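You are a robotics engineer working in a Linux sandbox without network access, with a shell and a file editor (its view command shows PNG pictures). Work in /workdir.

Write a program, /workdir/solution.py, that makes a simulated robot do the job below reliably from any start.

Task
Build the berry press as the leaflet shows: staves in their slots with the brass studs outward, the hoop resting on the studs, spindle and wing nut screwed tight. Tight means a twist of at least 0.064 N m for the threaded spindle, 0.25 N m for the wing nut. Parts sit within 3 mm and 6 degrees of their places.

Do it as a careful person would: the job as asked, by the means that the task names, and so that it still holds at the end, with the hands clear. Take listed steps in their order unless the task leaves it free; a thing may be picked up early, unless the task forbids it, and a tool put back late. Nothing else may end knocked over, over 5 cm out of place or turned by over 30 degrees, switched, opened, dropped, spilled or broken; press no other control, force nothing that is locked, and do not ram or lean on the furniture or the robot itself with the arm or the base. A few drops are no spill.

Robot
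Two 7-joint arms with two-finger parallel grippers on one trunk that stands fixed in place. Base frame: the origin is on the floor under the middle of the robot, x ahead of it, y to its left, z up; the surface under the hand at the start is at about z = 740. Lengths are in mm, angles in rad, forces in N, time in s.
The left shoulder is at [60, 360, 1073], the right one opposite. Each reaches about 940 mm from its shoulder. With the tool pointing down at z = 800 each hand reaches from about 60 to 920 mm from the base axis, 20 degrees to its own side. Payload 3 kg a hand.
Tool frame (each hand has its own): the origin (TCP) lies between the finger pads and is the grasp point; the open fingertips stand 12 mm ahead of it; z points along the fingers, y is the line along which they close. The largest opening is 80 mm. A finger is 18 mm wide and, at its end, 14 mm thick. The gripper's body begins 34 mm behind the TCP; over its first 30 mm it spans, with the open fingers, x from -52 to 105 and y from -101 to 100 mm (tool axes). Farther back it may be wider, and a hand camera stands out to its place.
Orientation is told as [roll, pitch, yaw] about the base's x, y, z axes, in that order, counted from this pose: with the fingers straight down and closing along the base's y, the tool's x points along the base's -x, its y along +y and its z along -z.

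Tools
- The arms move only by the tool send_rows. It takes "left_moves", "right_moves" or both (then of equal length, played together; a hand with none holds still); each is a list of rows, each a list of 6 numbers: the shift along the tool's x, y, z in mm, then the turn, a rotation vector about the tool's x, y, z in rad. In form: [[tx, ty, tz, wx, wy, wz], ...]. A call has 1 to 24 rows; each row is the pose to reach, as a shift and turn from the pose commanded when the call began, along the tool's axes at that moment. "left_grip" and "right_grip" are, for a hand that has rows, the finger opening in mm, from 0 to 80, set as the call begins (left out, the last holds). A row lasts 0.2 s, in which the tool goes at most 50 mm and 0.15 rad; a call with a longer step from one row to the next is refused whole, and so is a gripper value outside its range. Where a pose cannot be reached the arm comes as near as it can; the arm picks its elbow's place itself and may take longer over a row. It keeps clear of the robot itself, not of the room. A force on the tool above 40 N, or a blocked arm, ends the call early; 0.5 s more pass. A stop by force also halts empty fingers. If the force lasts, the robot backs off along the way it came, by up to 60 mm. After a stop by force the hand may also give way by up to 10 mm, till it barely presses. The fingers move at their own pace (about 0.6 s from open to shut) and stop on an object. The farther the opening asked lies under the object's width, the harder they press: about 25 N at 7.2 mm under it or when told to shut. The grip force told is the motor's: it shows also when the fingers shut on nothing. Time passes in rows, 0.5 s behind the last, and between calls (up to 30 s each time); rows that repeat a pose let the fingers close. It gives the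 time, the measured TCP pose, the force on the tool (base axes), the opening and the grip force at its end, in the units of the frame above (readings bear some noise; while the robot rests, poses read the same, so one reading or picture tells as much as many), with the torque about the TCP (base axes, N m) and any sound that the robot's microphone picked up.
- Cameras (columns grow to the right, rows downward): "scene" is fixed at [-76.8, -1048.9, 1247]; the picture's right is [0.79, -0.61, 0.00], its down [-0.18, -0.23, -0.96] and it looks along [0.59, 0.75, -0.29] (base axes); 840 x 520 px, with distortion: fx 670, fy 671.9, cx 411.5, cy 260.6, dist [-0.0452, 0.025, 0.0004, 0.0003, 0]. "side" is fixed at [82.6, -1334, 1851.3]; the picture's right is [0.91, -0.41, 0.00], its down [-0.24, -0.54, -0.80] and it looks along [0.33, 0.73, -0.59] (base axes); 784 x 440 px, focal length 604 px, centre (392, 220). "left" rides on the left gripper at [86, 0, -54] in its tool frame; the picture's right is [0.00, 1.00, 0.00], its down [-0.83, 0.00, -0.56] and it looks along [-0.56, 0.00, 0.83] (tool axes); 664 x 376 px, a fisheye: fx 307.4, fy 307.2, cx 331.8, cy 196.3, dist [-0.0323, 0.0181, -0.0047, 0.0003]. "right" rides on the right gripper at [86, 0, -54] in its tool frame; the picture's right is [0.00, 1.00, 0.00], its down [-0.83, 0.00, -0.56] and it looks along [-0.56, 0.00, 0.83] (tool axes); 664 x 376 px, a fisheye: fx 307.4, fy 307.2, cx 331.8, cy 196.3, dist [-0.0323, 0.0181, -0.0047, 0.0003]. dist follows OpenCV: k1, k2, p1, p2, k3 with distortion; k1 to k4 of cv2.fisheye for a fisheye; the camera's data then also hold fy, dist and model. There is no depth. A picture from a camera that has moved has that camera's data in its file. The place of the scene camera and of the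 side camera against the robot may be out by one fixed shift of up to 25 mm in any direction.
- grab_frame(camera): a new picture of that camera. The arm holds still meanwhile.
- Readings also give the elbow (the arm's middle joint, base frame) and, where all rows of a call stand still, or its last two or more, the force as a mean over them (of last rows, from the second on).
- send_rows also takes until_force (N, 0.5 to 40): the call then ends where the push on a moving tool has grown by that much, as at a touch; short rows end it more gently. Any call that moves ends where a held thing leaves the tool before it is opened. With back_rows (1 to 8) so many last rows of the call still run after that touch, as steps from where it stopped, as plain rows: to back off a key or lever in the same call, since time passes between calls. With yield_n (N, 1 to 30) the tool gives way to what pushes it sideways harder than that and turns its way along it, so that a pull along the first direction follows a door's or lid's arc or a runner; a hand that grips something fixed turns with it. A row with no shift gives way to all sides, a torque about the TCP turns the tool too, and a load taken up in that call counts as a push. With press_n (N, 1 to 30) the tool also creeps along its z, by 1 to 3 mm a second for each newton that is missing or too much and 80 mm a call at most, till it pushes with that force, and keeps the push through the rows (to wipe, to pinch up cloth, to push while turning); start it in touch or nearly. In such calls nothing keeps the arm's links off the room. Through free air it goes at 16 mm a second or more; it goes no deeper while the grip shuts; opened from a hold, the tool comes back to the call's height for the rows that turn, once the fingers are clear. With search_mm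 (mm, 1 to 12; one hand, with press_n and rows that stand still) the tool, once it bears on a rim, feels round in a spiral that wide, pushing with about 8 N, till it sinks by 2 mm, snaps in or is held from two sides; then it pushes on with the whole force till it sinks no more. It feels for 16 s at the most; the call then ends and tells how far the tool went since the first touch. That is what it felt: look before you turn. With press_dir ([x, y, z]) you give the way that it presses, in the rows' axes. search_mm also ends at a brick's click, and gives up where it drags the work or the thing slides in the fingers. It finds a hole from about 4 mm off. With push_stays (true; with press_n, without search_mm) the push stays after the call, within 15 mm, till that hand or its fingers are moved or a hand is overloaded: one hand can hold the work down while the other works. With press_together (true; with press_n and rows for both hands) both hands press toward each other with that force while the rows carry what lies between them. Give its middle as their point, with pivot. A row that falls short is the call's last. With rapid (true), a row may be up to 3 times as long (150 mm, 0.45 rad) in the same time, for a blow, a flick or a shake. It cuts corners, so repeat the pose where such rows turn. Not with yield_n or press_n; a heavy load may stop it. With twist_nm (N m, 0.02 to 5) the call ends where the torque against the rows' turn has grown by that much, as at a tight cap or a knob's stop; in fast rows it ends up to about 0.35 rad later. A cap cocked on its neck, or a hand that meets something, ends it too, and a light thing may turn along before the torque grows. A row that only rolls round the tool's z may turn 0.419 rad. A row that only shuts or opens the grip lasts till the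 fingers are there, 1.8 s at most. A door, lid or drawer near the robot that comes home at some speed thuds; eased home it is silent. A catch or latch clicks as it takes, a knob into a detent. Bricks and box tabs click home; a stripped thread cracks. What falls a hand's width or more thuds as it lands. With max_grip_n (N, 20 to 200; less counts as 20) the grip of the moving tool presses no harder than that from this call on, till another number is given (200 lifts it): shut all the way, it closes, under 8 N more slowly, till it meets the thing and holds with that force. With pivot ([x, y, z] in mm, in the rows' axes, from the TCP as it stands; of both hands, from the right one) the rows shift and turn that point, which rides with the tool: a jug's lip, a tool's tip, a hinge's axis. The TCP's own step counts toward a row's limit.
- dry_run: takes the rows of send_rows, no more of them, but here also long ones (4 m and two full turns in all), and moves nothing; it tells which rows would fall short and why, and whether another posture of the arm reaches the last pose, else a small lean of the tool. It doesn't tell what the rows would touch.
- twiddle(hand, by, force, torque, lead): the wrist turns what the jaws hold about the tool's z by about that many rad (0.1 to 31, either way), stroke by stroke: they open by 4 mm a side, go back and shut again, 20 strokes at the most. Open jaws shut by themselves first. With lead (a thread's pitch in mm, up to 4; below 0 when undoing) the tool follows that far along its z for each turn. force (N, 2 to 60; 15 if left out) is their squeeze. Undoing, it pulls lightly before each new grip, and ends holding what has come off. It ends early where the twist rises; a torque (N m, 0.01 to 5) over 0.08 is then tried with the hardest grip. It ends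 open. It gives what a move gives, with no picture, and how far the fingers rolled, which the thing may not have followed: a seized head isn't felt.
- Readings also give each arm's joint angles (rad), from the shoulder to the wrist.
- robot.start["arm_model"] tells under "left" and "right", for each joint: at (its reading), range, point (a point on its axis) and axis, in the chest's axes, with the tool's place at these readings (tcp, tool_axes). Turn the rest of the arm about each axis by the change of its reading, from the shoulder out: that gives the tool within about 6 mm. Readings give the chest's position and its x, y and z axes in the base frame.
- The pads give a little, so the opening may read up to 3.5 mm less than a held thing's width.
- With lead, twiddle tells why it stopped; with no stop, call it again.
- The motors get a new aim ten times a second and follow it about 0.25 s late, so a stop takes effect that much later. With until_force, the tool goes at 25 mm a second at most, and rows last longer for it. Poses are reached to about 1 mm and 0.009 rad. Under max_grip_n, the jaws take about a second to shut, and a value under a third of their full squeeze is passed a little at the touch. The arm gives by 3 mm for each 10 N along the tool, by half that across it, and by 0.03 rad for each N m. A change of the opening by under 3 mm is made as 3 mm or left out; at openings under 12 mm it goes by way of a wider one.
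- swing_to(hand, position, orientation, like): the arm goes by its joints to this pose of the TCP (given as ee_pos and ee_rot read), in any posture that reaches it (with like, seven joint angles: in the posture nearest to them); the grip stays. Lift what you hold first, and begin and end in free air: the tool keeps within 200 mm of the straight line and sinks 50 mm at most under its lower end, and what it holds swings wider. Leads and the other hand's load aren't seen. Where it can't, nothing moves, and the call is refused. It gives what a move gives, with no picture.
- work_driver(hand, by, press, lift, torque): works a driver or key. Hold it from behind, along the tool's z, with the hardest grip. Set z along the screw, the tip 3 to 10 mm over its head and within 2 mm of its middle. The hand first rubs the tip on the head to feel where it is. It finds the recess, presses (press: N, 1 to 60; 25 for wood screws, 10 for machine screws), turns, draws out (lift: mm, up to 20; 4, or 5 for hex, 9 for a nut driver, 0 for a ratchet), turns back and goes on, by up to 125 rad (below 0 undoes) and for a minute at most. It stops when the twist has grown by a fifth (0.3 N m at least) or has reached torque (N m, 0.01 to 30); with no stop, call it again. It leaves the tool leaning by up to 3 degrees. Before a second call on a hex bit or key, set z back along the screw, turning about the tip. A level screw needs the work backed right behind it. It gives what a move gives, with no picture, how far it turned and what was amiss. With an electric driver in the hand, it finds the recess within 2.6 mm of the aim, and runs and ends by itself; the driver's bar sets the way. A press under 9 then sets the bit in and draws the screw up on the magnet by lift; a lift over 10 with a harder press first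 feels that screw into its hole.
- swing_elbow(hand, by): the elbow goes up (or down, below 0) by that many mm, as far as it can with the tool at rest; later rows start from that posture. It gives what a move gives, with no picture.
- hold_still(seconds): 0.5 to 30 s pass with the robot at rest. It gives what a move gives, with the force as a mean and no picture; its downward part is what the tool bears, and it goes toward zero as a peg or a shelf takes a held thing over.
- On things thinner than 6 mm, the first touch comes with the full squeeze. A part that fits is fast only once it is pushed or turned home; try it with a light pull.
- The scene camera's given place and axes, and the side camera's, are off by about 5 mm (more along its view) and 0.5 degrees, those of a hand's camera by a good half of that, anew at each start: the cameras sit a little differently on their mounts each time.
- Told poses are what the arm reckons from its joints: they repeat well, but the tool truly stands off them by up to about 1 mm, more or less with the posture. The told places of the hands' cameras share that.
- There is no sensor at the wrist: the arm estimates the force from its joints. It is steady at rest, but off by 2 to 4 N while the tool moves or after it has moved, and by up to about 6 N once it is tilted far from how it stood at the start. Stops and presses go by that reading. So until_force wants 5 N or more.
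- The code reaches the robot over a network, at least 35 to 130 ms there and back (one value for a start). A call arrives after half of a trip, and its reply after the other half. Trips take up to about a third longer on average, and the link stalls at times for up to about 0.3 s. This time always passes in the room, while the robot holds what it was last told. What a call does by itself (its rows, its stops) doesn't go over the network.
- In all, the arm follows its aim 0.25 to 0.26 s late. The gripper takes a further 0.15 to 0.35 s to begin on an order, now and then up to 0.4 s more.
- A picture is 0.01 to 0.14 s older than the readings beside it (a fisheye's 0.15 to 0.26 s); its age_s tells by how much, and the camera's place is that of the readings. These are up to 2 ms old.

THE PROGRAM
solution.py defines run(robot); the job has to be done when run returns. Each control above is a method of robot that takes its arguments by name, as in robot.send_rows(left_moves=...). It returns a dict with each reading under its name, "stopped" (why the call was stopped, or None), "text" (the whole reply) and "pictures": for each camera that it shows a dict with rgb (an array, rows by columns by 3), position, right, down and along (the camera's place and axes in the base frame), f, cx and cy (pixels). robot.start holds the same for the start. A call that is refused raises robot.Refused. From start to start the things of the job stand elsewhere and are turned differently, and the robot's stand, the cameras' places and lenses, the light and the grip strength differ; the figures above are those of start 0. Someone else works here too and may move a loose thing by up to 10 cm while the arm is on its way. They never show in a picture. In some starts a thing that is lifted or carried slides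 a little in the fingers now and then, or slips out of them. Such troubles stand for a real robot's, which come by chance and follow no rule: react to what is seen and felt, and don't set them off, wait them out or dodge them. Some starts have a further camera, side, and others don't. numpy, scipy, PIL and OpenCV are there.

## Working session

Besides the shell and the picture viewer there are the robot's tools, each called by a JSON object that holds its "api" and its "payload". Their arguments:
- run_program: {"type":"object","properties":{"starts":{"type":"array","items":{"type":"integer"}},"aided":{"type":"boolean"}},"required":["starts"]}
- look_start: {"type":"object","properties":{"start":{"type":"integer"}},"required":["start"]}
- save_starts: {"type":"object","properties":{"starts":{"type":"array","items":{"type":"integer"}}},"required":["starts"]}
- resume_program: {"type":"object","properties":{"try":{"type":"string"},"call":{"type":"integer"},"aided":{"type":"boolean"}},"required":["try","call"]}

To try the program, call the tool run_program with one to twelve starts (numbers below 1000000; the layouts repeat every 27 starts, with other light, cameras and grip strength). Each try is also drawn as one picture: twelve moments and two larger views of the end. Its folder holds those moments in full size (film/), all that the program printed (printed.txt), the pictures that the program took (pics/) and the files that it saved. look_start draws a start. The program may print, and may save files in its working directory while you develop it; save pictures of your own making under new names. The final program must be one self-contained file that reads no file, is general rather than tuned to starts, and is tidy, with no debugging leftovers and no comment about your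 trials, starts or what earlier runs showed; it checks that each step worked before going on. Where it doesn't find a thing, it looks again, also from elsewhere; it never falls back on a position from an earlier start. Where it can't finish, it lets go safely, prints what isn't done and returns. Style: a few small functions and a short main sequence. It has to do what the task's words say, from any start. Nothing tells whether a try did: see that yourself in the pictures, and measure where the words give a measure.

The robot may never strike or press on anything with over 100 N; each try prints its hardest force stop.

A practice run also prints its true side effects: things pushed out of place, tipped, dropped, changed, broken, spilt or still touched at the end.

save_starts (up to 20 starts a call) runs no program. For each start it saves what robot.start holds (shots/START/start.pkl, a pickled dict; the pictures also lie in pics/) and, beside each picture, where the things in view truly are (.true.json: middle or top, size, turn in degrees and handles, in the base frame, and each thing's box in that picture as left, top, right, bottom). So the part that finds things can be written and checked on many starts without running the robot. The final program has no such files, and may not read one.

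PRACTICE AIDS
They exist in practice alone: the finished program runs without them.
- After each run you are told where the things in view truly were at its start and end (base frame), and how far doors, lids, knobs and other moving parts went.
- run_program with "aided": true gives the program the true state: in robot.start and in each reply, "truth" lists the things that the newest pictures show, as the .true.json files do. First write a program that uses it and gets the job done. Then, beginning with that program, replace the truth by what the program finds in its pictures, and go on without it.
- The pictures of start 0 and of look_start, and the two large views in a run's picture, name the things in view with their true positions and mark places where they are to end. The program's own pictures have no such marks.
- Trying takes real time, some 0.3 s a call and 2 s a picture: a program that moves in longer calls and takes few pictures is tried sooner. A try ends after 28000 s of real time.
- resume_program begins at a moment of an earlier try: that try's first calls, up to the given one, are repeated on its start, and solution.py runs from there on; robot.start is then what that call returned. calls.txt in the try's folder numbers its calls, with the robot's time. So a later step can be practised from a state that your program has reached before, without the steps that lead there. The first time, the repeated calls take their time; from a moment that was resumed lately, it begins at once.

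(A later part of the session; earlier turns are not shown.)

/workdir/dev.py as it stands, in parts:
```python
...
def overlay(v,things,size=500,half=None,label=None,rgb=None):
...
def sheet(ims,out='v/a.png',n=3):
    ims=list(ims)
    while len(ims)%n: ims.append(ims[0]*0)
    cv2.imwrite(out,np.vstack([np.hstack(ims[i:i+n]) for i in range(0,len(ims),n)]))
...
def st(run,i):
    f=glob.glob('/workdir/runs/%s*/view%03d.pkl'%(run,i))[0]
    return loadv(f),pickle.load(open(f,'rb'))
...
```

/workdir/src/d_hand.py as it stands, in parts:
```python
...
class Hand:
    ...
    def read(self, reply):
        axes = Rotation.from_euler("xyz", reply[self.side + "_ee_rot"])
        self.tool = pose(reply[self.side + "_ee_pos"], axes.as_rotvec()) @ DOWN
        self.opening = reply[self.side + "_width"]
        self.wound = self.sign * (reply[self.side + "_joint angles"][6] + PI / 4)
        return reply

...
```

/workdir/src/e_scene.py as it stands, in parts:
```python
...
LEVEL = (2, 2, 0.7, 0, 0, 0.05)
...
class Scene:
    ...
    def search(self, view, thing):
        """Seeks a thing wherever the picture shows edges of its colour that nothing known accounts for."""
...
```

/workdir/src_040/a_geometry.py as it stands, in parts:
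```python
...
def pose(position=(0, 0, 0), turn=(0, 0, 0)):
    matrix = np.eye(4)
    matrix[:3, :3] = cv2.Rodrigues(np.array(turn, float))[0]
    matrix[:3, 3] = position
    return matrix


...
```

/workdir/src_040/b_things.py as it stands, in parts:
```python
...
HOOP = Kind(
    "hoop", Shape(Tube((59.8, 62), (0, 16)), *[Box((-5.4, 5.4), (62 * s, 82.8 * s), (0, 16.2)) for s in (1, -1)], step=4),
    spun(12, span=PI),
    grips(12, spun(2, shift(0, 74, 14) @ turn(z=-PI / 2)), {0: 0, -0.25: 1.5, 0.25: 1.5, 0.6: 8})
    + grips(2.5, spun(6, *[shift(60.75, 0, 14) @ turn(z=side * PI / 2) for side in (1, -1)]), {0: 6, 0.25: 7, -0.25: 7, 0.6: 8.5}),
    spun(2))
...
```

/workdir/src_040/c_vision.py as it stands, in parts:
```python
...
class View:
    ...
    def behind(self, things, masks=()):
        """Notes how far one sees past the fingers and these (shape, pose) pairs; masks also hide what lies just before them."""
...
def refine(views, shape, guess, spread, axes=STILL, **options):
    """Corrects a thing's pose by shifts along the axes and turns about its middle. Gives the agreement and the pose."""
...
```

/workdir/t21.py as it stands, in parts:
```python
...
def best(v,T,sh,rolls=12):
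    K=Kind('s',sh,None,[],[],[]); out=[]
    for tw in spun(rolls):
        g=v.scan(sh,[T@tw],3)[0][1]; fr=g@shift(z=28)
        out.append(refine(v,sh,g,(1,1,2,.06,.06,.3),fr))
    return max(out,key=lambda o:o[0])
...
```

{"api": "run_program", "payload": {"starts": [217,222,223,236,240,241,242,243,244,245,246,247], "aided": true}}

```text
start 217: the program ran to its end; ended at 975 s after 541 calls; force stops 0; side effects: none; picture: runs/043_start217/film.png
truly, at the start (base frame, mm): berry press pan middle [822.0, 50.0, 767.0], turned 77.0 degrees; oak stave middle [607.0, 420.0, 800.0], turned -91.0 degrees; oak stave middle [607.0, 368.0, 800.0], turned -91.0 degrees; oak stave middle [606.0, 316.0, 800.0], turned -91.0 degrees; oak stave middle [605.0, 264.0, 800.0], turned -91.0 degrees; oak stave middle [605.0, 212.0, 800.0], turned -91.0 degrees; oak stave middle [667.0, 419.0, 800.0], turned -91.0 degrees; oak stave middle [667.0, 367.0, 800.0], turned -91.0 degrees; oak stave middle [666.0, 315.0, 800.0], turned -91.0 degrees; oak stave middle [665.0, 263.0, 800.0], turned -91.0 degrees; oak stave middle [665.0, 211.0, 800.0], turned -91.0 degrees; steel hoop middle [792.0, 314.0, 758.0], turned -91.0 degrees; strainer disc middle [822.0, -131.0, 761.0], turned -91.0 degrees; return spring middle [622.0, -240.0, 778.0], turned -104.0 degrees; pressure plate middle [702.0, -132.0, 765.0], turned -91.0 degrees; dark spacer middle [821.0, -234.0, 758.0], turned -91.0 degrees
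truly, at the end (base frame, mm): berry press pan middle [630.0, 53.0, 767.0], turned 80.0 degrees; oak stave middle [624.0, 110.0, 824.0], turned 170.0 degrees; oak stave middle [566.0, 81.0, 824.0], turned -118.0 degrees; oak stave middle [639.0, 7.0, 824.0], turned 26.0 degrees; oak stave middle [654.0, 94.0, 824.0], turned 135.0 degrees; oak stave middle [576.0, 17.0, 824.0], turned -46.0 degrees; oak stave middle [669.0, 63.0, 824.0], turned 98.0 degrees; oak stave middle [606.0, 1.0, 824.0], turned -9.0 degrees; oak stave middle [663.0, 30.0, 824.0], turned 62.0 degrees; oak stave middle [590.0, 105.0, 824.0], turned -154.0 degrees; oak stave middle [560.0, 48.0, 824.0], turned -82.0 degrees; steel hoop middle [614.0, 57.0, 860.0], turned -100.0 degrees; strainer disc middle [822.0, -131.0, 761.0], turned -91.0 degrees; return spring middle [622.0, -240.0, 778.0], turned -104.0 degrees; pressure plate middle [702.0, -132.0, 765.0], turned -91.0 degrees; dark spacer middle [821.0, -234.0, 758.0], turned -91.0 degrees

start 222: the program ran to its end; ended at 1052 s after 591 calls; force stops 0; side effects: none; picture: runs/043_start222/film.png
truly, at the start (base frame, mm): berry press pan middle [841.0, 0.0, 767.0], turned -88.0 degrees; oak stave middle [639.0, 364.0, 800.0], turned -92.0 degrees; oak stave middle [637.0, 312.0, 800.0], turned -92.0 degrees; oak stave middle [636.0, 260.0, 800.0], turned -92.0 degrees; oak stave middle [634.0, 208.0, 800.0], turned -92.0 degrees; oak stave middle [633.0, 156.0, 800.0], turned -92.0 degrees; oak stave middle [699.0, 362.0, 800.0], turned -92.0 degrees; oak stave middle [697.0, 310.0, 800.0], turned -92.0 degrees; oak stave middle [696.0, 258.0, 800.0], turned -92.0 degrees; oak stave middle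 [694.0, 206.0, 800.0], turned -92.0 degrees; oak stave middle [693.0, 154.0, 800.0], turned -92.0 degrees; steel hoop middle [822.0, 254.0, 758.0], turned -92.0 degrees; strainer disc middle [844.0, -191.0, 761.0], turned -92.0 degrees; return spring middle [559.0, -368.0, 751.0], turned 86.0 degrees; pressure plate middle [724.0, -190.0, 765.0], turned -92.0 degrees; dark spacer middle [841.0, -294.0, 758.0], turned -92.0 degrees
truly, at the end (base frame, mm): berry press pan middle [627.0, 24.0, 767.0], turned -88.0 degrees; oak stave middle [696.0, 9.0, 824.0], turned 74.0 degrees; oak stave middle [674.0, 70.0, 824.0], turned 146.0 degrees; oak stave middle [609.0, 68.0, 824.0], turned -142.0 degrees; oak stave middle [645.0, -31.0, 824.0], turned 2.0 degrees; oak stave middle [591.0, 6.0, 824.0], turned -70.0 degrees; oak stave middle [612.0, -22.0, 824.0], turned -34.0 degrees; oak stave middle [676.0, -19.0, 824.0], turned 37.0 degrees; oak stave middle [695.0, 42.0, 824.0], turned 110.0 degrees; oak stave middle [641.0, 79.0, 824.0], turned -178.0 degrees; oak stave middle [590.0, 40.0, 824.0], turned -106.0 degrees; steel hoop middle [642.0, 26.0, 860.0], turned -88.0 degrees; strainer disc middle [844.0, -191.0, 761.0], turned -92.0 degrees; return spring middle [559.0, -368.0, 751.0], turned 86.0 degrees; pressure plate middle [724.0, -190.0, 765.0], turned -92.0 degrees; dark spacer middle [841.0, -294.0, 758.0], turned -92.0 degrees

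start 223: the program ran to its end; ended at 1790 s after 779 calls; force stops 0; side effects: none; picture: runs/043_start223/film.png
truly, at the start (base frame, mm): berry press pan middle [833.0, -36.0, 767.0], turned -92.0 degrees; oak stave middle [629.0, 321.0, 800.0], turned -90.0 degrees; oak stave middle [629.0, 269.0, 800.0], turned -90.0 degrees; oak stave middle [629.0, 217.0, 800.0], turned -90.0 degrees; oak stave middle [628.0, 165.0, 800.0], turned -90.0 degrees; oak stave middle [628.0, 113.0, 800.0], turned -90.0 degrees; oak stave middle [689.0, 320.0, 800.0], turned -90.0 degrees; oak stave middle [689.0, 268.0, 800.0], turned -90.0 degrees; oak stave middle [689.0, 216.0, 800.0], turned -90.0 degrees; oak stave middle [688.0, 164.0, 800.0], turned -90.0 degrees; oak stave middle [688.0, 112.0, 800.0], turned -90.0 degrees; steel hoop middle [815.0, 215.0, 758.0], turned -90.0 degrees; strainer disc middle [919.0, -242.0, 758.0], turned 92.0 degrees; return spring middle [674.0, -492.0, 751.0], turned -177.0 degrees; pressure plate middle [689.0, -202.0, 765.0], turned 84.0 degrees; dark spacer middle [838.0, -474.0, 753.0], turned -117.0 degrees
truly, at the end (base frame, mm): berry press pan middle [625.0, -17.0, 767.0], turned -92.0 degrees; oak stave middle [675.0, 25.0, 824.0], turned 142.0 degrees; oak stave middle [610.0, 28.0, 824.0], turned -146.0 degrees; oak stave middle [606.0, -61.0, 824.0], turned -38.0 degrees; oak stave middle [692.0, -38.0, 824.0], turned 70.0 degrees; oak stave middle [638.0, -73.0, 824.0], turned -2.0 degrees; oak stave middle [699.0, 385.0, 790.0], turned -30.0 degrees; oak stave middle [689.0, 254.0, 801.0], turned -90.0 degrees; oak stave middle [671.0, -64.0, 824.0], turned 34.0 degrees; oak stave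 middle [693.0, -3.0, 824.0], turned 106.0 degrees; oak stave middle [588.0, -33.0, 824.0], turned -74.0 degrees; steel hoop middle [815.0, 215.0, 758.0], turned -90.0 degrees; strainer disc middle [919.0, -242.0, 758.0], turned 92.0 degrees; return spring middle [674.0, -492.0, 751.0], turned -177.0 degrees; pressure plate middle [689.0, -202.0, 765.0], turned 84.0 degrees; dark spacer middle [838.0, -474.0, 753.0], turned -117.0 degrees
Not finished: the stave is nowhere to be seen. Still to fit: 2 x stave, 1 x hoop

start 236: the program ran to its end; ended at 237 s after 87 calls; force stops 0; side effects: none; picture: runs/043_start236/film.png
truly, at the start (base frame, mm): berry press pan middle [805.0, 148.0, 767.0], turned -87.0 degrees; oak stave middle [613.0, 511.0, 800.0], turned -90.0 degrees; oak stave middle [613.0, 459.0, 800.0], turned -90.0 degrees; oak stave middle [614.0, 407.0, 800.0], turned -90.0 degrees; oak stave middle [614.0, 355.0, 800.0], turned -90.0 degrees; oak stave middle [614.0, 303.0, 800.0], turned -90.0 degrees; oak stave middle [673.0, 511.0, 800.0], turned -90.0 degrees; oak stave middle [673.0, 459.0, 800.0], turned -90.0 degrees; oak stave middle [674.0, 407.0, 800.0], turned -90.0 degrees; oak stave middle [674.0, 355.0, 800.0], turned -90.0 degrees; oak stave middle [674.0, 303.0, 800.0], turned -90.0 degrees; steel hoop middle [800.0, 408.0, 758.0], turned -90.0 degrees; strainer disc middle [838.0, -36.0, 761.0], turned -90.0 degrees; return spring middle [770.0, -296.0, 751.0], turned -178.0 degrees; pressure plate middle [615.0, 15.0, 765.0], turned 104.0 degrees; dark spacer middle [839.0, -139.0, 758.0], turned -90.0 degrees
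truly, at the end (base frame, mm): berry press pan middle [805.0, 148.0, 767.0], turned -87.0 degrees; oak stave middle [613.0, 511.0, 800.0], turned -90.0 degrees; oak stave middle [613.0, 459.0, 800.0], turned -90.0 degrees; oak stave middle [614.0, 407.0, 800.0], turned -90.0 degrees; oak stave middle [614.0, 355.0, 800.0], turned -90.0 degrees; oak stave middle [614.0, 303.0, 800.0], turned -90.0 degrees; oak stave middle [673.0, 511.0, 800.0], turned -90.0 degrees; oak stave middle [673.0, 459.0, 800.0], turned -90.0 degrees; oak stave middle [674.0, 407.0, 800.0], turned -90.0 degrees; oak stave middle [674.0, 355.0, 800.0], turned -90.0 degrees; oak stave middle [674.0, 303.0, 800.0], turned -90.0 degrees; steel hoop middle [800.0, 408.0, 758.0], turned -90.0 degrees; strainer disc middle [838.0, -36.0, 761.0], turned -90.0 degrees; return spring middle [770.0, -296.0, 751.0], turned -178.0 degrees; pressure plate middle [615.0, 15.0, 765.0], turned 104.0 degrees; dark spacer middle [839.0, -139.0, 758.0], turned -90.0 degrees
Not finished: the hoop is nowhere to be seen. Still to fit: 1 x spindle, 10 x stave, 1 x hoop

start 240: the program ran to its end; ended at 808 s after 464 calls; force stops 0; side effects: none; picture: runs/043_start240/film.png
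truly, at the start (base frame, mm): berry press pan middle [806.0, -159.0, 767.0], turned -90.0 degrees; oak stave middle [656.0, 221.0, 800.0], turned -93.0 degrees; oak stave middle [653.0, 169.0, 800.0], turned -93.0 degrees; oak stave middle [650.0, 117.0, 800.0], turned -93.0 degrees; oak stave middle [647.0, 65.0, 800.0], turned -93.0 degrees; oak stave middle [644.0, 13.0, 800.0], turned -93.0 degrees; oak stave middle [715.0, 218.0, 800.0], turned -93.0 degrees; oak stave middle [713.0, 166.0, 800.0], turned -93.0 degrees; oak stave middle [710.0, 114.0, 800.0], turned -93.0 degrees; oak stave middle [707.0, 62.0, 800.0], turned -93.0 degrees; oak stave middle [704.0, 10.0, 800.0], turned -93.0 degrees; steel hoop middle [836.0, 107.0, 758.0], turned -93.0 degrees; strainer disc middle [847.0, -339.0, 761.0], turned -93.0 degrees; return spring middle [701.0, -541.0, 778.0], turned 175.0 degrees; pressure plate middle [620.0, -266.0, 764.0], turned -131.0 degrees; dark spacer middle [841.0, -442.0, 758.0], turned -93.0 degrees
truly, at the end (base frame, mm): berry press pan middle [631.0, -117.0, 767.0], turned -96.0 degrees; oak stave middle [656.0, 221.0, 800.0], turned -93.0 degrees; oak stave middle [653.0, 169.0, 800.0], turned -93.0 degrees; oak stave middle [650.0, 117.0, 800.0], turned -93.0 degrees; oak stave middle [647.0, 65.0, 800.0], turned -93.0 degrees; oak stave middle [644.0, 13.0, 800.0], turned -93.0 degrees; oak stave middle [715.0, 218.0, 800.0], turned -93.0 degrees; oak stave middle [713.0, 166.0, 800.0], turned -93.0 degrees; oak stave middle [710.0, 114.0, 800.0], turned -93.0 degrees; oak stave middle [707.0, 62.0, 800.0], turned -93.0 degrees; oak stave middle [704.0, 10.0, 800.0], turned -93.0 degrees; steel hoop middle [836.0, 107.0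, 758.0], turned -93.0 degrees; strainer disc middle [646.0, -118.0, 785.0], turned -119.0 degrees; return spring middle [647.0, -119.0, 824.0], turned -105.0 degrees; pressure plate middle [647.0, -119.0, 867.0], turned -118.0 degrees; dark spacer middle [647.0, -119.0, 890.0], turned -39.0 degrees

start 241: the program ran to its end; ended at 1174 s after 637 calls; force stops 0; side effects: none; picture: runs/043_start241/film.png
truly, at the start (base frame, mm): berry press pan middle [825.0, -92.0, 767.0], turned -93.0 degrees; oak stave middle [613.0, 266.0, 800.0], turned -91.0 degrees; oak stave middle [613.0, 214.0, 800.0], turned -91.0 degrees; oak stave middle [612.0, 162.0, 800.0], turned -91.0 degrees; oak stave middle [612.0, 110.0, 800.0], turned -91.0 degrees; oak stave middle [611.0, 58.0, 800.0], turned -91.0 degrees; oak stave middle [673.0, 265.0, 800.0], turned -91.0 degrees; oak stave middle [673.0, 213.0, 800.0], turned -91.0 degrees; oak stave middle [672.0, 161.0, 800.0], turned -91.0 degrees; oak stave middle [672.0, 109.0, 800.0], turned -91.0 degrees; oak stave middle [671.0, 57.0, 800.0], turned -91.0 degrees; steel hoop middle [798.0, 160.0, 758.0], turned -91.0 degrees; strainer disc middle [829.0, -285.0, 761.0], turned -91.0 degrees; return spring middle [602.0, -420.0, 778.0], turned 125.0 degrees; pressure plate middle [650.0, -221.0, 764.0], turned 95.0 degrees; dark spacer middle [828.0, -388.0, 758.0], turned -91.0 degrees
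truly, at the end (base frame, mm): berry press pan middle [608.0, -69.0, 767.0], turned -93.0 degrees; oak stave middle [593.0, -25.0, 824.0], turned -147.0 degrees; oak stave middle [654.0, -116.0, 824.0], turned 33.0 degrees; oak stave middle [589.0, -113.0, 824.0], turned -39.0 degrees; oak stave middle [675.0, -90.0, 824.0], turned 69.0 degrees; oak stave middle [621.0, -125.0, 824.0], turned -3.0 degrees; oak stave middle [677.0, -56.0, 824.0], turned 105.0 degrees; oak stave middle [627.0, -15.0, 824.0], turned 177.0 degrees; oak stave middle [658.0, -27.0, 824.0], turned 141.0 degrees; oak stave middle [572.0, -51.0, 824.0], turned -111.0 degrees; oak stave middle [571.0, -84.0, 824.0], turned -75.0 degrees; steel hoop middle [624.0, -69.0, 860.0], turned -92.0 degrees; strainer disc middle [829.0, -285.0, 761.0], turned -91.0 degrees; return spring middle [601.0, -420.0, 778.0], turned 125.0 degrees; pressure plate middle [650.0, -221.0, 764.0], turned 95.0 degrees; dark spacer middle [828.0, -388.0, 758.0], turned -91.0 degrees

start 242: the program ran to its end; ended at 973 s after 567 calls; force stops 0; side effects: none; picture: runs/043_start242/film.png
truly, at the start (base frame, mm): berry press pan middle [818.0, -156.0, 767.0], turned -84.0 degrees; oak stave middle [610.0, 211.0, 800.0], turned -88.0 degrees; oak stave middle [611.0, 159.0, 800.0], turned -88.0 degrees; oak stave middle [613.0, 107.0, 800.0], turned -88.0 degrees; oak stave middle [614.0, 55.0, 800.0], turned -88.0 degrees; oak stave middle [616.0, 3.0, 800.0], turned -88.0 degrees; oak stave middle [670.0, 212.0, 800.0], turned -88.0 degrees; oak stave middle [671.0, 160.0, 800.0], turned -88.0 degrees; oak stave middle [673.0, 109.0, 800.0], turned -88.0 degrees; oak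 stave middle [674.0, 57.0, 800.0], turned -88.0 degrees; oak stave middle [676.0, 5.0, 800.0], turned -88.0 degrees; steel hoop middle [799.0, 112.0, 758.0], turned -88.0 degrees; strainer disc middle [847.0, -332.0, 761.0], turned -88.0 degrees; return spring middle [561.0, -527.0, 751.0], turned -84.0 degrees; pressure plate middle [598.0, -306.0, 765.0], turned 132.0 degrees; dark spacer middle [850.0, -434.0, 758.0], turned -88.0 degrees
truly, at the end (base frame, mm): berry press pan middle [617.0, -128.0, 767.0], turned -88.0 degrees; oak stave middle [631.0, -73.0, 824.0], turned -178.0 degrees; oak stave middle [684.0, -109.0, 824.0], turned 110.0 degrees; oak stave middle [667.0, -171.0, 824.0], turned 37.0 degrees; oak stave middle [602.0, -173.0, 824.0], turned -33.0 degrees; oak stave middle [580.0, -112.0, 824.0], turned -106.0 degrees; oak stave middle [663.0, -82.0, 824.0], turned 146.0 degrees; oak stave middle [599.0, -84.0, 824.0], turned -142.0 degrees; oak stave middle [685.0, -143.0, 824.0], turned 74.0 degrees; oak stave middle [634.0, -182.0, 824.0], turned 2.0 degrees; oak stave middle [581.0, -146.0, 824.0], turned -70.0 degrees; steel hoop middle [632.0, -127.0, 860.0], turned -88.0 degrees; strainer disc middle [847.0, -332.0, 761.0], turned -88.0 degrees; return spring middle [561.0, -527.0, 751.0], turned -84.0 degrees; pressure plate middle [598.0, -306.0, 765.0], turned 132.0 degrees; dark spacer middle [850.0, -434.0, 758.0], turned -88.0 degrees

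start 243: the program ran to its end; ended at 843 s after 501 calls; force stops 0; side effects: none; picture: runs/043_start243/film.png
truly, at the start (base frame, mm): berry press pan middle [842.0, -42.0, 767.0], turned -90.0 degrees; oak stave middle [605.0, 313.0, 800.0], turned -89.0 degrees; oak stave middle [606.0, 261.0, 800.0], turned -89.0 degrees; oak stave middle [607.0, 209.0, 800.0], turned -89.0 degrees; oak stave middle [608.0, 157.0, 800.0], turned -89.0 degrees; oak stave middle [609.0, 105.0, 800.0], turned -89.0 degrees; oak stave middle [665.0, 314.0, 800.0], turned -89.0 degrees; oak stave middle [666.0, 262.0, 800.0], turned -89.0 degrees; oak stave middle [667.0, 210.0, 800.0], turned -89.0 degrees; oak stave middle [668.0, 158.0, 800.0], turned -89.0 degrees; oak stave middle [669.0, 106.0, 800.0], turned -89.0 degrees; steel hoop middle [793.0, 212.0, 758.0], turned -89.0 degrees; strainer disc middle [835.0, -232.0, 761.0], turned -89.0 degrees; return spring middle [765.0, -495.0, 751.0], turned 4.0 degrees; pressure plate middle [640.0, -201.0, 765.0], turned -32.0 degrees; dark spacer middle [837.0, -335.0, 758.0], turned -89.0 degrees
truly, at the end (base frame, mm): berry press pan middle [608.0, -22.0, 767.0], turned -89.0 degrees; oak stave middle [605.0, 313.0, 800.0], turned -89.0 degrees; oak stave middle [606.0, 261.0, 800.0], turned -89.0 degrees; oak stave middle [607.0, 209.0, 800.0], turned -89.0 degrees; oak stave middle [608.0, 157.0, 800.0], turned -89.0 degrees; oak stave middle [609.0, 105.0, 800.0], turned -89.0 degrees; oak stave middle [665.0, 314.0, 800.0], turned -89.0 degrees; oak stave middle [666.0, 262.0, 800.0], turned -89.0 degrees; oak stave middle [667.0, 210.0, 800.0], turned -89.0 degrees; oak stave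 middle [668.0, 158.0, 800.0], turned -89.0 degrees; oak stave middle [669.0, 106.0, 800.0], turned -89.0 degrees; steel hoop middle [793.0, 212.0, 758.0], turned -89.0 degrees; strainer disc middle [624.0, -23.0, 785.0], turned -155.0 degrees; return spring middle [624.0, -23.0, 824.0], turned -180.0 degrees; pressure plate middle [624.0, -23.0, 867.0], turned -36.0 degrees; dark spacer middle [625.0, -22.0, 890.0], turned -44.0 degrees

start 244: the program ran to its end; ended at 1059 s after 664 calls; force stops 0; side effects: none; picture: runs/043_start244/film.png
truly, at the start (base frame, mm): berry press pan middle [822.0, 50.0, 767.0], turned 77.0 degrees; oak stave middle [607.0, 420.0, 800.0], turned -91.0 degrees; oak stave middle [607.0, 368.0, 800.0], turned -91.0 degrees; oak stave middle [606.0, 316.0, 800.0], turned -91.0 degrees; oak stave middle [605.0, 264.0, 800.0], turned -91.0 degrees; oak stave middle [605.0, 212.0, 800.0], turned -91.0 degrees; oak stave middle [667.0, 419.0, 800.0], turned -91.0 degrees; oak stave middle [667.0, 367.0, 800.0], turned -91.0 degrees; oak stave middle [666.0, 315.0, 800.0], turned -91.0 degrees; oak stave middle [665.0, 263.0, 800.0], turned -91.0 degrees; oak stave middle [665.0, 211.0, 800.0], turned -91.0 degrees; steel hoop middle [792.0, 314.0, 758.0], turned -91.0 degrees; strainer disc middle [822.0, -131.0, 761.0], turned -91.0 degrees; return spring middle [622.0, -240.0, 778.0], turned -104.0 degrees; pressure plate middle [702.0, -132.0, 765.0], turned -91.0 degrees; dark spacer middle [821.0, -234.0, 758.0], turned -91.0 degrees
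truly, at the end (base frame, mm): berry press pan middle [630.0, 49.0, 767.0], turned 77.0 degrees; oak stave middle [607.0, 420.0, 800.0], turned -91.0 degrees; oak stave middle [607.0, 368.0, 800.0], turned -91.0 degrees; oak stave middle [606.0, 316.0, 800.0], turned -91.0 degrees; oak stave middle [605.0, 264.0, 800.0], turned -91.0 degrees; oak stave middle [605.0, 212.0, 800.0], turned -91.0 degrees; oak stave middle [667.0, 419.0, 800.0], turned -91.0 degrees; oak stave middle [667.0, 367.0, 800.0], turned -91.0 degrees; oak stave middle [666.0, 315.0, 800.0], turned -91.0 degrees; oak stave middle [665.0, 263.0, 800.0], turned -91.0 degrees; oak stave middle [665.0, 211.0, 800.0], turned -91.0 degrees; steel hoop middle [792.0, 314.0, 758.0], turned -91.0 degrees; strainer disc middle [615.0, 52.0, 785.0], turned -109.0 degrees; return spring middle [615.0, 54.0, 824.0], turned 167.0 degrees; pressure plate middle [615.0, 52.0, 867.0], turned -25.0 degrees; dark spacer middle [615.0, 53.0, 906.0], turned 5.0 degrees

start 245: the program ran to its end; ended at 820 s after 485 calls; force stops 0; side effects: none; picture: runs/043_start245/film.png
truly, at the start (base frame, mm): berry press pan middle [844.0, 11.0, 767.0], turned 91.0 degrees; oak stave middle [613.0, 365.0, 800.0], turned -89.0 degrees; oak stave middle [614.0, 313.0, 800.0], turned -89.0 degrees; oak stave middle [615.0, 261.0, 800.0], turned -89.0 degrees; oak stave middle [616.0, 209.0, 800.0], turned -89.0 degrees; oak stave middle [618.0, 157.0, 800.0], turned -89.0 degrees; oak stave middle [673.0, 366.0, 800.0], turned -89.0 degrees; oak stave middle [674.0, 314.0, 800.0], turned -89.0 degrees; oak stave middle [675.0, 262.0, 800.0], turned -89.0 degrees; oak stave middle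 [676.0, 210.0, 800.0], turned -89.0 degrees; oak stave middle [678.0, 158.0, 800.0], turned -89.0 degrees; steel hoop middle [801.0, 265.0, 758.0], turned -89.0 degrees; strainer disc middle [834.0, -149.0, 761.0], turned 4.0 degrees; return spring middle [737.0, -446.0, 751.0], turned 180.0 degrees; pressure plate middle [727.0, -184.0, 765.0], turned -89.0 degrees; dark spacer middle [798.0, -426.0, 753.0], turned 124.0 degrees
truly, at the end (base frame, mm): berry press pan middle [648.0, 31.0, 767.0], turned 90.0 degrees; oak stave middle [613.0, 365.0, 800.0], turned -89.0 degrees; oak stave middle [614.0, 313.0, 800.0], turned -89.0 degrees; oak stave middle [615.0, 261.0, 800.0], turned -89.0 degrees; oak stave middle [616.0, 209.0, 800.0], turned -89.0 degrees; oak stave middle [618.0, 157.0, 800.0], turned -89.0 degrees; oak stave middle [673.0, 366.0, 800.0], turned -89.0 degrees; oak stave middle [674.0, 314.0, 800.0], turned -89.0 degrees; oak stave middle [675.0, 262.0, 800.0], turned -89.0 degrees; oak stave middle [676.0, 210.0, 800.0], turned -89.0 degrees; oak stave middle [678.0, 158.0, 800.0], turned -89.0 degrees; steel hoop middle [801.0, 265.0, 758.0], turned -89.0 degrees; strainer disc middle [632.0, 31.0, 785.0], turned -21.0 degrees; return spring middle [632.0, 30.0, 824.0], turned 8.0 degrees; pressure plate middle [632.0, 31.0, 867.0], turned -15.0 degrees; dark spacer middle [632.0, 30.0, 906.0], turned 146.0 degrees

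start 246: the program ran to its end; ended at 1307 s after 565 calls; force stops 0; side effects: bp stave4 on the floor; picture: runs/043_start246/film.png
truly, at the start (base frame, mm): berry press pan middle [840.0, 7.0, 767.0], turned -94.0 degrees; oak stave middle [638.0, 377.0, 800.0], turned -91.0 degrees; oak stave middle [637.0, 325.0, 800.0], turned -91.0 degrees; oak stave middle [636.0, 273.0, 800.0], turned -91.0 degrees; oak stave middle [635.0, 221.0, 800.0], turned -91.0 degrees; oak stave middle [633.0, 169.0, 800.0], turned -91.0 degrees; oak stave middle [698.0, 376.0, 800.0], turned -91.0 degrees; oak stave middle [697.0, 324.0, 800.0], turned -91.0 degrees; oak stave middle [696.0, 272.0, 800.0], turned -91.0 degrees; oak stave middle [695.0, 220.0, 800.0], turned -91.0 degrees; oak stave middle [693.0, 168.0, 800.0], turned -91.0 degrees; steel hoop middle [822.0, 269.0, 758.0], turned -91.0 degrees; strainer disc middle [846.0, -177.0, 761.0], turned -91.0 degrees; return spring middle [757.0, -377.0, 778.0], turned -160.0 degrees; pressure plate middle [726.0, -176.0, 765.0], turned -91.0 degrees; dark spacer middle [844.0, -280.0, 758.0], turned -91.0 degrees
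truly, at the end (base frame, mm): berry press pan middle [626.0, 44.0, 767.0], turned -95.0 degrees; oak stave middle [589.0, 29.0, 824.0], turned -77.0 degrees; oak stave middle [613.0, 90.0, 824.0], turned -149.0 degrees; oak stave middle [606.0, 0.0, 824.0], turned -41.0 degrees; oak stave middle [637.0, -12.0, 824.0], turned -5.0 degrees; oak stave middle [404.0, -73.0, 9.0], turned 179.0 degrees; oak stave middle [683.0, 437.0, 750.0], turned 164.0 degrees; oak stave middle [693.0, 22.0, 824.0], turned 67.0 degrees; oak stave middle [671.0, -5.0, 824.0], turned 32.0 degrees; oak stave middle [696.0, 55.0, 824.0], turned 103.0 degrees; oak stave middle [678.0, 84.0, 824.0], turned 139.0 degrees; steel hoop middle [822.0, 269.0, 758.0], turned -91.0 degrees; strainer disc middle [846.0, -177.0, 761.0], turned -91.0 degrees; return spring middle [757.0, -377.0, 778.0], turned -160.0 degrees; pressure plate middle [726.0, -176.0, 765.0], turned -91.0 degrees; dark spacer middle [844.0, -280.0, 758.0], turned -91.0 degrees
Not finished: the stave is nowhere to be seen. Still to fit: 2 x stave, 1 x hoop

start 247: the program ran to its end; ended at 791 s after 432 calls; force stops 0; side effects: none; picture: runs/043_start247/film.png
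truly, at the start (base frame, mm): berry press pan middle [791.0, 60.0, 767.0], turned -90.0 degrees; oak stave middle [650.0, 420.0, 800.0], turned -91.0 degrees; oak stave middle [649.0, 368.0, 800.0], turned -91.0 degrees; oak stave middle [648.0, 316.0, 800.0], turned -91.0 degrees; oak stave middle [648.0, 264.0, 800.0], turned -91.0 degrees; oak stave middle [647.0, 212.0, 800.0], turned -91.0 degrees; oak stave middle [710.0, 419.0, 800.0], turned -91.0 degrees; oak stave middle [709.0, 367.0, 800.0], turned -91.0 degrees; oak stave middle [708.0, 315.0, 800.0], turned -91.0 degrees; oak stave middle [708.0, 263.0, 800.0], turned -91.0 degrees; oak stave middle [707.0, 211.0, 800.0], turned -91.0 degrees; steel hoop middle [834.0, 314.0, 758.0], turned -91.0 degrees; strainer disc middle [850.0, -99.0, 761.0], turned 13.0 degrees; return spring middle [657.0, -173.0, 778.0], turned -95.0 degrees; pressure plate middle [744.0, -132.0, 765.0], turned -91.0 degrees; dark spacer middle [862.0, -235.0, 758.0], turned -91.0 degrees
truly, at the end (base frame, mm): berry press pan middle [645.0, 55.0, 767.0], turned -90.0 degrees; oak stave middle [650.0, 420.0, 800.0], turned -91.0 degrees; oak stave middle [649.0, 368.0, 800.0], turned -91.0 degrees; oak stave middle [648.0, 316.0, 800.0], turned -91.0 degrees; oak stave middle [648.0, 264.0, 800.0], turned -91.0 degrees; oak stave middle [647.0, 212.0, 800.0], turned -91.0 degrees; oak stave middle [710.0, 419.0, 800.0], turned -91.0 degrees; oak stave middle [709.0, 367.0, 800.0], turned -91.0 degrees; oak stave middle [708.0, 315.0, 800.0], turned -91.0 degrees; oak stave middle [708.0, 263.0, 800.0], turned -91.0 degrees; oak stave middle [707.0, 211.0, 800.0], turned -91.0 degrees; steel hoop middle [834.0,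 314.0, 758.0], turned -91.0 degrees; strainer disc middle [662.0, 55.0, 785.0], turned -10.0 degrees; return spring middle [660.0, 54.0, 824.0], turned -45.0 degrees; pressure plate middle [661.0, 55.0, 867.0], turned -29.0 degrees; dark spacer middle [661.0, 55.0, 906.0], turned -25.0 degrees
```

```bash
cd /workdir
cut -c1-190 runs/043_start236/log.txt | grep -v "search v[0-9]* [^h]"; N=40 python3 sm.py 043_start223; N=40 python3 sm.py 043_start246
```

```text
[0 0s] MODE B
[4 7s] mount left [ 88.6   1.7 -59.4 -26.8 -26.8  87. ]
[6 9s] mount right [ 87.1  -0.2 -55.4 -27.  -26.8  87.2]
[9 15s] bench [740.  143.5 737.9   0.    0.    0.6] tint [1.49 1.   0.43]
[13 26s] bench [742.6 144.1 740.4   0.    0.    0.5] tint [1.6 1.  0.4]
[18 39s] pan [ 820.1  149.8  738.4   -0.    -0.  -176.6]
[39 100s]   CONFIRM v8 spring True 0.38 0.52 [ 771. -297.  751.] axis [-0.05  1.    0.  ] from [ 771. -296.  751.]
[44 115s]   search v11 hoop 0.61 0.51 [798.3 408.9 749.3   0.    0.    0.5]
[56 132s]   CONFIRM v12 hoop False 0.66 0.48 [799. 408. 756.] axis [-0. -0.  1.] from [798. 409. 757.]
[60 166s]   search v15 hoop 0.69 0.40 [798.3 406.9 749.4   0.    0.    0.8]
[74 201s]   search v18 hoop 0.41 0.41 [781.8 412.7 750.4   0.    0.   27.9]
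[78 209s]   search v19 hoop 0.66 0.53 [796.9 410.5 750.5   0.    0.    0.7]
[82 219s]   search v20 hoop 0.54 0.53 [797.6 408.7 749.    0.    0.    0.7]
[86 228s]   search v21 hoop 0.67 0.51 [797.5 408.9 749.3   0.    0.    0.8]
## 043_start223 layout 7 parts 10 ['Not finished: the stave is nowhere to be seen. Still to fit:']
    34 CONFIRM v7 strainer disc True 0.65 0.69 [ 920 -243 757] axis [ 0.17 -0.01 0.98]
    46 CONFIRM v10 spring True 0.43 0.54 [ 673 -494 750] axis [-0.09 1 0 ]
   stav 136 ! send r the held thing left the tool [689.5, 111.7, 1038.6] [0.6, 0.9, -1.2] 0.0 {'heard': 'thud'} 
   stav 150 CONFIRM v29 stave True 0.56 0.75 [678 112 799] axis [-0.2 -0 0.98]
   stav 270 FORCED DROP stave [ -0 1 148]
   stav 285 CONFIRM v52 stave False 0.30 0.39 [712 283 758] axis [-0.43 0.34 0.84]
   stav 289 follow v55 stave False 0.33 [692.9 216.3 749.8]
   stav 301 CONFIRM v56 stave True 0.48 0.71 [688 208 802] axis [ 0 -0.18 0.98]
   stav 301 follow v55 stave False 0.28 [695.8 266 749.4]
   stav 313 CONFIRM v59 stave True 0.35 0.63 [688 248 801] axis [-0 -0.48 0.88]
   stav 321 FORCED DROP stave [ -0 0 121]
   stav 336 CONFIRM v63 stave True 0.46 0.63 [619 217 800] axis [-0.2 -0 0.98]
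   stav 376 FORCED DROP stave [-0 0 33]
   stav 391 CONFIRM v73 stave True 0.50 0.75 [634 254 803] axis [ 0.09 -0.33 0.94]
   stav 455 follow v87 stave False 0.42 [695.6 270.9 756.4]
   stav 467 CONFIRM v88 stave True 0.54 0.64 [688 271 810] axis [-0.02 -0.5 0.87]
   stav 483 SET DOWN [ 698.3 389
   stav 487 follow v93 stave False 0.49 [700.3 389.2 740.6]
   stav 499 CONFIRM v94 stave False 0.38 0.60 [698 385 791] axis [-0 0 1]
   stav 515 SET DOWN [736.8 268.5 749.4
   stav 602 CONFIRM v112 stave False 0.36 0.41 [ 484 -214 827] axis [-0.01 -1 0.02]
   stav 691 CONFIRM v133 stave True 0.51 0.76 [689 254 803] axis [-0.02 -0.33 0.94]
   stav 703 CONFIRM v136 stave False 0.38 0.61 [698 385 791] axis [-0 0 1]
## 043_start246 layout 3 parts 10 ['Not finished: the stave is nowhere to be seen. Still to fit:']
    35 CONFIRM v7 spring True 0.48 0.74 [ 757 -378 777] axis [0 0 1]
   stav 132 FORCED DROP stave [ -0 -0 124]
   stav 147 CONFIRM v26 stave False 0.55 0.62 [685 438 745] axis [0.22 0.97 0.11]
   stav 159 FORCED DROP stave [-0 1 57]
   stav 174 CONFIRM v31 stave True 0.61 0.77 [641 393 803] axis [0.05 0.35 0.94]
   stav 215 FORCED DROP stave [ 1 -1 145]
   stav 231 CONFIRM v41 stave False 0.43 0.44 [548 180 753] axis [ 0.05 0.9 -0.43]
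   stav 486 CONFIRM v91 stave True 0.59 0.75 [682 438 750] axis [ 0.28 0.96 -0.04]
   stav 498 CONFIRM v94 stave False 0.44 0.48 [532 399 739] axis [ 0.26 0.76 -0.59]
```

```bash
cd /workdir; cat > t67.py <<'E'
import glob,re,collections,numpy as np
S=collections.defaultdict(list)
for f in sorted(glob.glob('runs/03[3-9]_*/log.txt')+glob.glob('runs/04*/log.txt')):
    run=f.split('/')[1]; part=None; best={}
    for l in open(f):
        if '===' in l: part=l.split('=== ')[1].split(' (')[0]
        if m:=re.search(r'follow v\d+ (.*?) True ([\d./]+) ',l): S['follow '+m[1]].append((max(map(float,m[2].split('/'))),run))
        if m:=re.search(r'INSPECT v\d+ (True) ([\d./]+)',l): S['inspect '+part].append((float(m[2].split('/')[-1]),run))
        if part is None and (m:=re.search(r'search v\d+ (.*?) ([\d.]+) ([\d.]+) \[',l)): best[m[1]]=(float(m[2]),float(m[3]))
        if part is None and (m:=re.search(r'CONFIRM v\d+ (.*?) True ([\d.]+) ([\d.]+)',l)): S['survey-confirm score '+m[1]].append((float(m[2]),run)); S['survey-confirm agr '+m[1]].append((float(m[3]),run)); best.pop(m[1],0)
    for k,(s,a) in best.items(): S['search score '+k].append((s,run)); S['search agr '+k].append((a,run))
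for k in sorted(S):
    v=sorted(S[k]); a=np.array([x for x,_ in v]); print(f'{k:36s} n={len(a):4d} med {np.median(a):.2f} p10 {np.percentile(a,10):.2f} low',[f'{x:.2f}@{r[:3]}_{r[9:]}' for x,r in v[:4]])
E
python3 t67.py
```

```text
follow hoop                          n=  46 med 0.64 p10 0.57 low ['0.53@034_121', '0.54@034_127', '0.54@040_226', '0.55@034_132']
follow pan                           n= 154 med 0.94 p10 0.85 low ['0.67@035_135', '0.80@035_154', '0.80@039_225', '0.82@034_114']
follow pressure plate                n=  57 med 0.86 p10 0.76 low ['0.58@034_127', '0.58@034_132', '0.73@034_109', '0.75@034_117']
follow spacer                        n= 116 med 0.77 p10 0.65 low ['0.53@034_109', '0.55@034_109', '0.58@034_109', '0.58@034_117']
follow spindle                       n=  98 med 0.73 p10 0.63 low ['0.52@034_134', '0.53@040_240', '0.54@034_134', '0.57@040_240']
follow spring                        n=  70 med 0.66 p10 0.34 low ['0.28@034_124', '0.29@035_151', '0.29@037_207', '0.33@036_200']
follow stave                         n= 593 med 0.74 p10 0.67 low ['0.39@040_217', '0.50@035_137', '0.50@035_137', '0.50@035_137']
follow strainer disc                 n=  74 med 0.82 p10 0.74 low ['0.68@034_121', '0.69@034_121', '0.69@043_240', '0.70@034_114']
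follow washer                        n=  52 med 0.72 p10 0.66 low ['0.62@043_244', '0.65@035_154', '0.65@040_221', '0.65@043_240']
follow wing nut                      n=  72 med 0.73 p10 0.58 low ['0.55@034_121', '0.55@034_121', '0.56@034_121', '0.56@034_121']
inspect hoop                         n=  20 med 0.79 p10 0.70 low ['0.63@035_144', '0.65@034_109', '0.71@034_117', '0.73@034_127']
inspect pressure plate               n=  22 med 0.83 p10 0.80 low ['0.78@039_225', '0.80@034_109', '0.80@034_121', '0.80@035_154']
inspect spacer                       n=  43 med 0.72 p10 0.57 low ['0.53@035_154', '0.56@034_114', '0.57@034_121', '0.57@034_127']
inspect spindle                      n= 100 med 0.79 p10 0.69 low ['0.55@035_154', '0.65@036_200', '0.66@043_222', '0.67@035_137']
inspect spring                       n=  37 med 0.68 p10 0.58 low ['0.55@039_235', '0.55@041_231', '0.57@039_223', '0.57@040_221']
inspect stave                        n= 302 med 0.81 p10 0.75 low ['0.66@035_137', '0.66@039_235', '0.66@040_236', '0.66@043_241']
inspect strainer disc                n=  38 med 0.86 p10 0.83 low ['0.80@041_231', '0.82@034_117', '0.83@034_121', '0.83@035_151']
inspect washer                       n=  21 med 0.85 p10 0.79 low ['0.78@034_114', '0.78@034_127', '0.79@035_143', '0.80@034_117']
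inspect wing nut                     n=  25 med 0.76 p10 0.66 low ['0.60@034_132', '0.66@040_221', '0.66@043_245', '0.67@034_132']
search agr hoop                      n=  67 med 0.61 p10 0.56 low ['0.49@035_144', '0.50@035_161', '0.51@043_236', '0.54@043_244']
search agr pressure plate            n=  69 med 0.93 p10 0.85 low ['0.60@034_132', '0.78@034_127', '0.81@034_117', '0.82@034_134']
search agr spacer                    n=  69 med 0.85 p10 0.71 low ['0.54@040_221', '0.62@035_143', '0.62@037_213', '0.63@040_240']
search agr spring                    n=  49 med 0.68 p10 0.51 low ['0.41@035_141', '0.47@034_115', '0.49@035_146', '0.49@037_207']
search agr strainer disc             n=  67 med 0.75 p10 0.69 low ['0.58@037_204', '0.60@035_142', '0.60@039_223', '0.61@035_154']
search agr washer                    n=  69 med 0.77 p10 0.68 low ['0.63@035_154', '0.63@037_209', '0.65@043_240', '0.65@043_246']
search agr wing nut                  n=  64 med 0.79 p10 0.62 low ['0.55@039_235', '0.56@043_242', '0.58@035_148', '0.59@038_235']
search score hoop                    n=  67 med 0.61 p10 0.58 low ['0.57@036_200', '0.57@037_203', '0.58@035_135', '0.58@038_222']
search score pressure plate          n=  69 med 0.74 p10 0.69 low ['0.57@034_134', '0.61@034_128', '0.63@035_154', '0.64@035_161']
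search score spacer                  n=  69 med 0.67 p10 0.59 low ['0.57@038_226', '0.57@038_231', '0.58@035_137', '0.59@034_115']
search score spring                  n=  49 med 0.54 p10 0.42 low ['0.37@035_141', '0.41@034_115', '0.41@035_146', '0.41@037_207']
search score strainer disc           n=  67 med 0.70 p10 0.60 low ['0.51@037_204', '0.53@038_223', '0.54@039_223', '0.55@035_142']
search score washer                  n=  69 med 0.61 p10 0.56 low ['0.53@043_242', '0.55@035_146', '0.55@035_161', '0.55@040_224']
search score wing nut                n=  64 med 0.61 p10 0.55 low ['0.46@035_154', '0.47@035_144', '0.50@037_204', '0.51@035_161']
survey-confirm agr hoop              n=   2 med 0.53 p10 0.53 low ['0.53@040_236', '0.53@043_241']
survey-confirm agr spring            n=  19 med 0.60 p10 0.51 low ['0.40@040_233', '0.47@040_236', '0.52@040_218', '0.52@043_236']
survey-confirm agr strainer disc     n=   2 med 0.67 p10 0.65 low ['0.65@038_235', '0.69@043_223']
survey-confirm agr wing nut          n=   5 med 0.65 p10 0.62 low ['0.61@043_222', '0.63@038_222', '0.65@040_222', '0.74@038_231']
survey-confirm score hoop            n=   2 med 0.66 p10 0.65 low ['0.65@043_241', '0.66@040_236']
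survey-confirm score spring          n=  19 med 0.46 p10 0.38 low ['0.36@040_233', '0.37@040_236', '0.38@043_236', '0.41@043_243']
survey-confirm score strainer disc   n=   2 med 0.65 p10 0.65 low ['0.65@038_235', '0.65@043_223']
survey-confirm score wing nut        n=   5 med 0.53 p10 0.46 low ['0.46@040_231', '0.47@038_231', '0.53@040_222', '0.53@043_222']
```

```bash
cd /workdir; cat > t68.py <<'E'
exec(open('dev.py').read())
run='043_start236'; ims=[]
for i in (11,12,13,15,19,21):
    v,d=st(run,i); v.behind([]); P=pose([798.3,408.9,749.3],(0,0,.01)); a,P=refine([v],HOOP.shape,P,LEVEL)
    ims.append(overlay(v,[(HOOP.shape,P)],size=520,label='v%d %.2f'%(i,a)))
sheet(ims)
E
python3 t68.py
```

```text
(no output)
```

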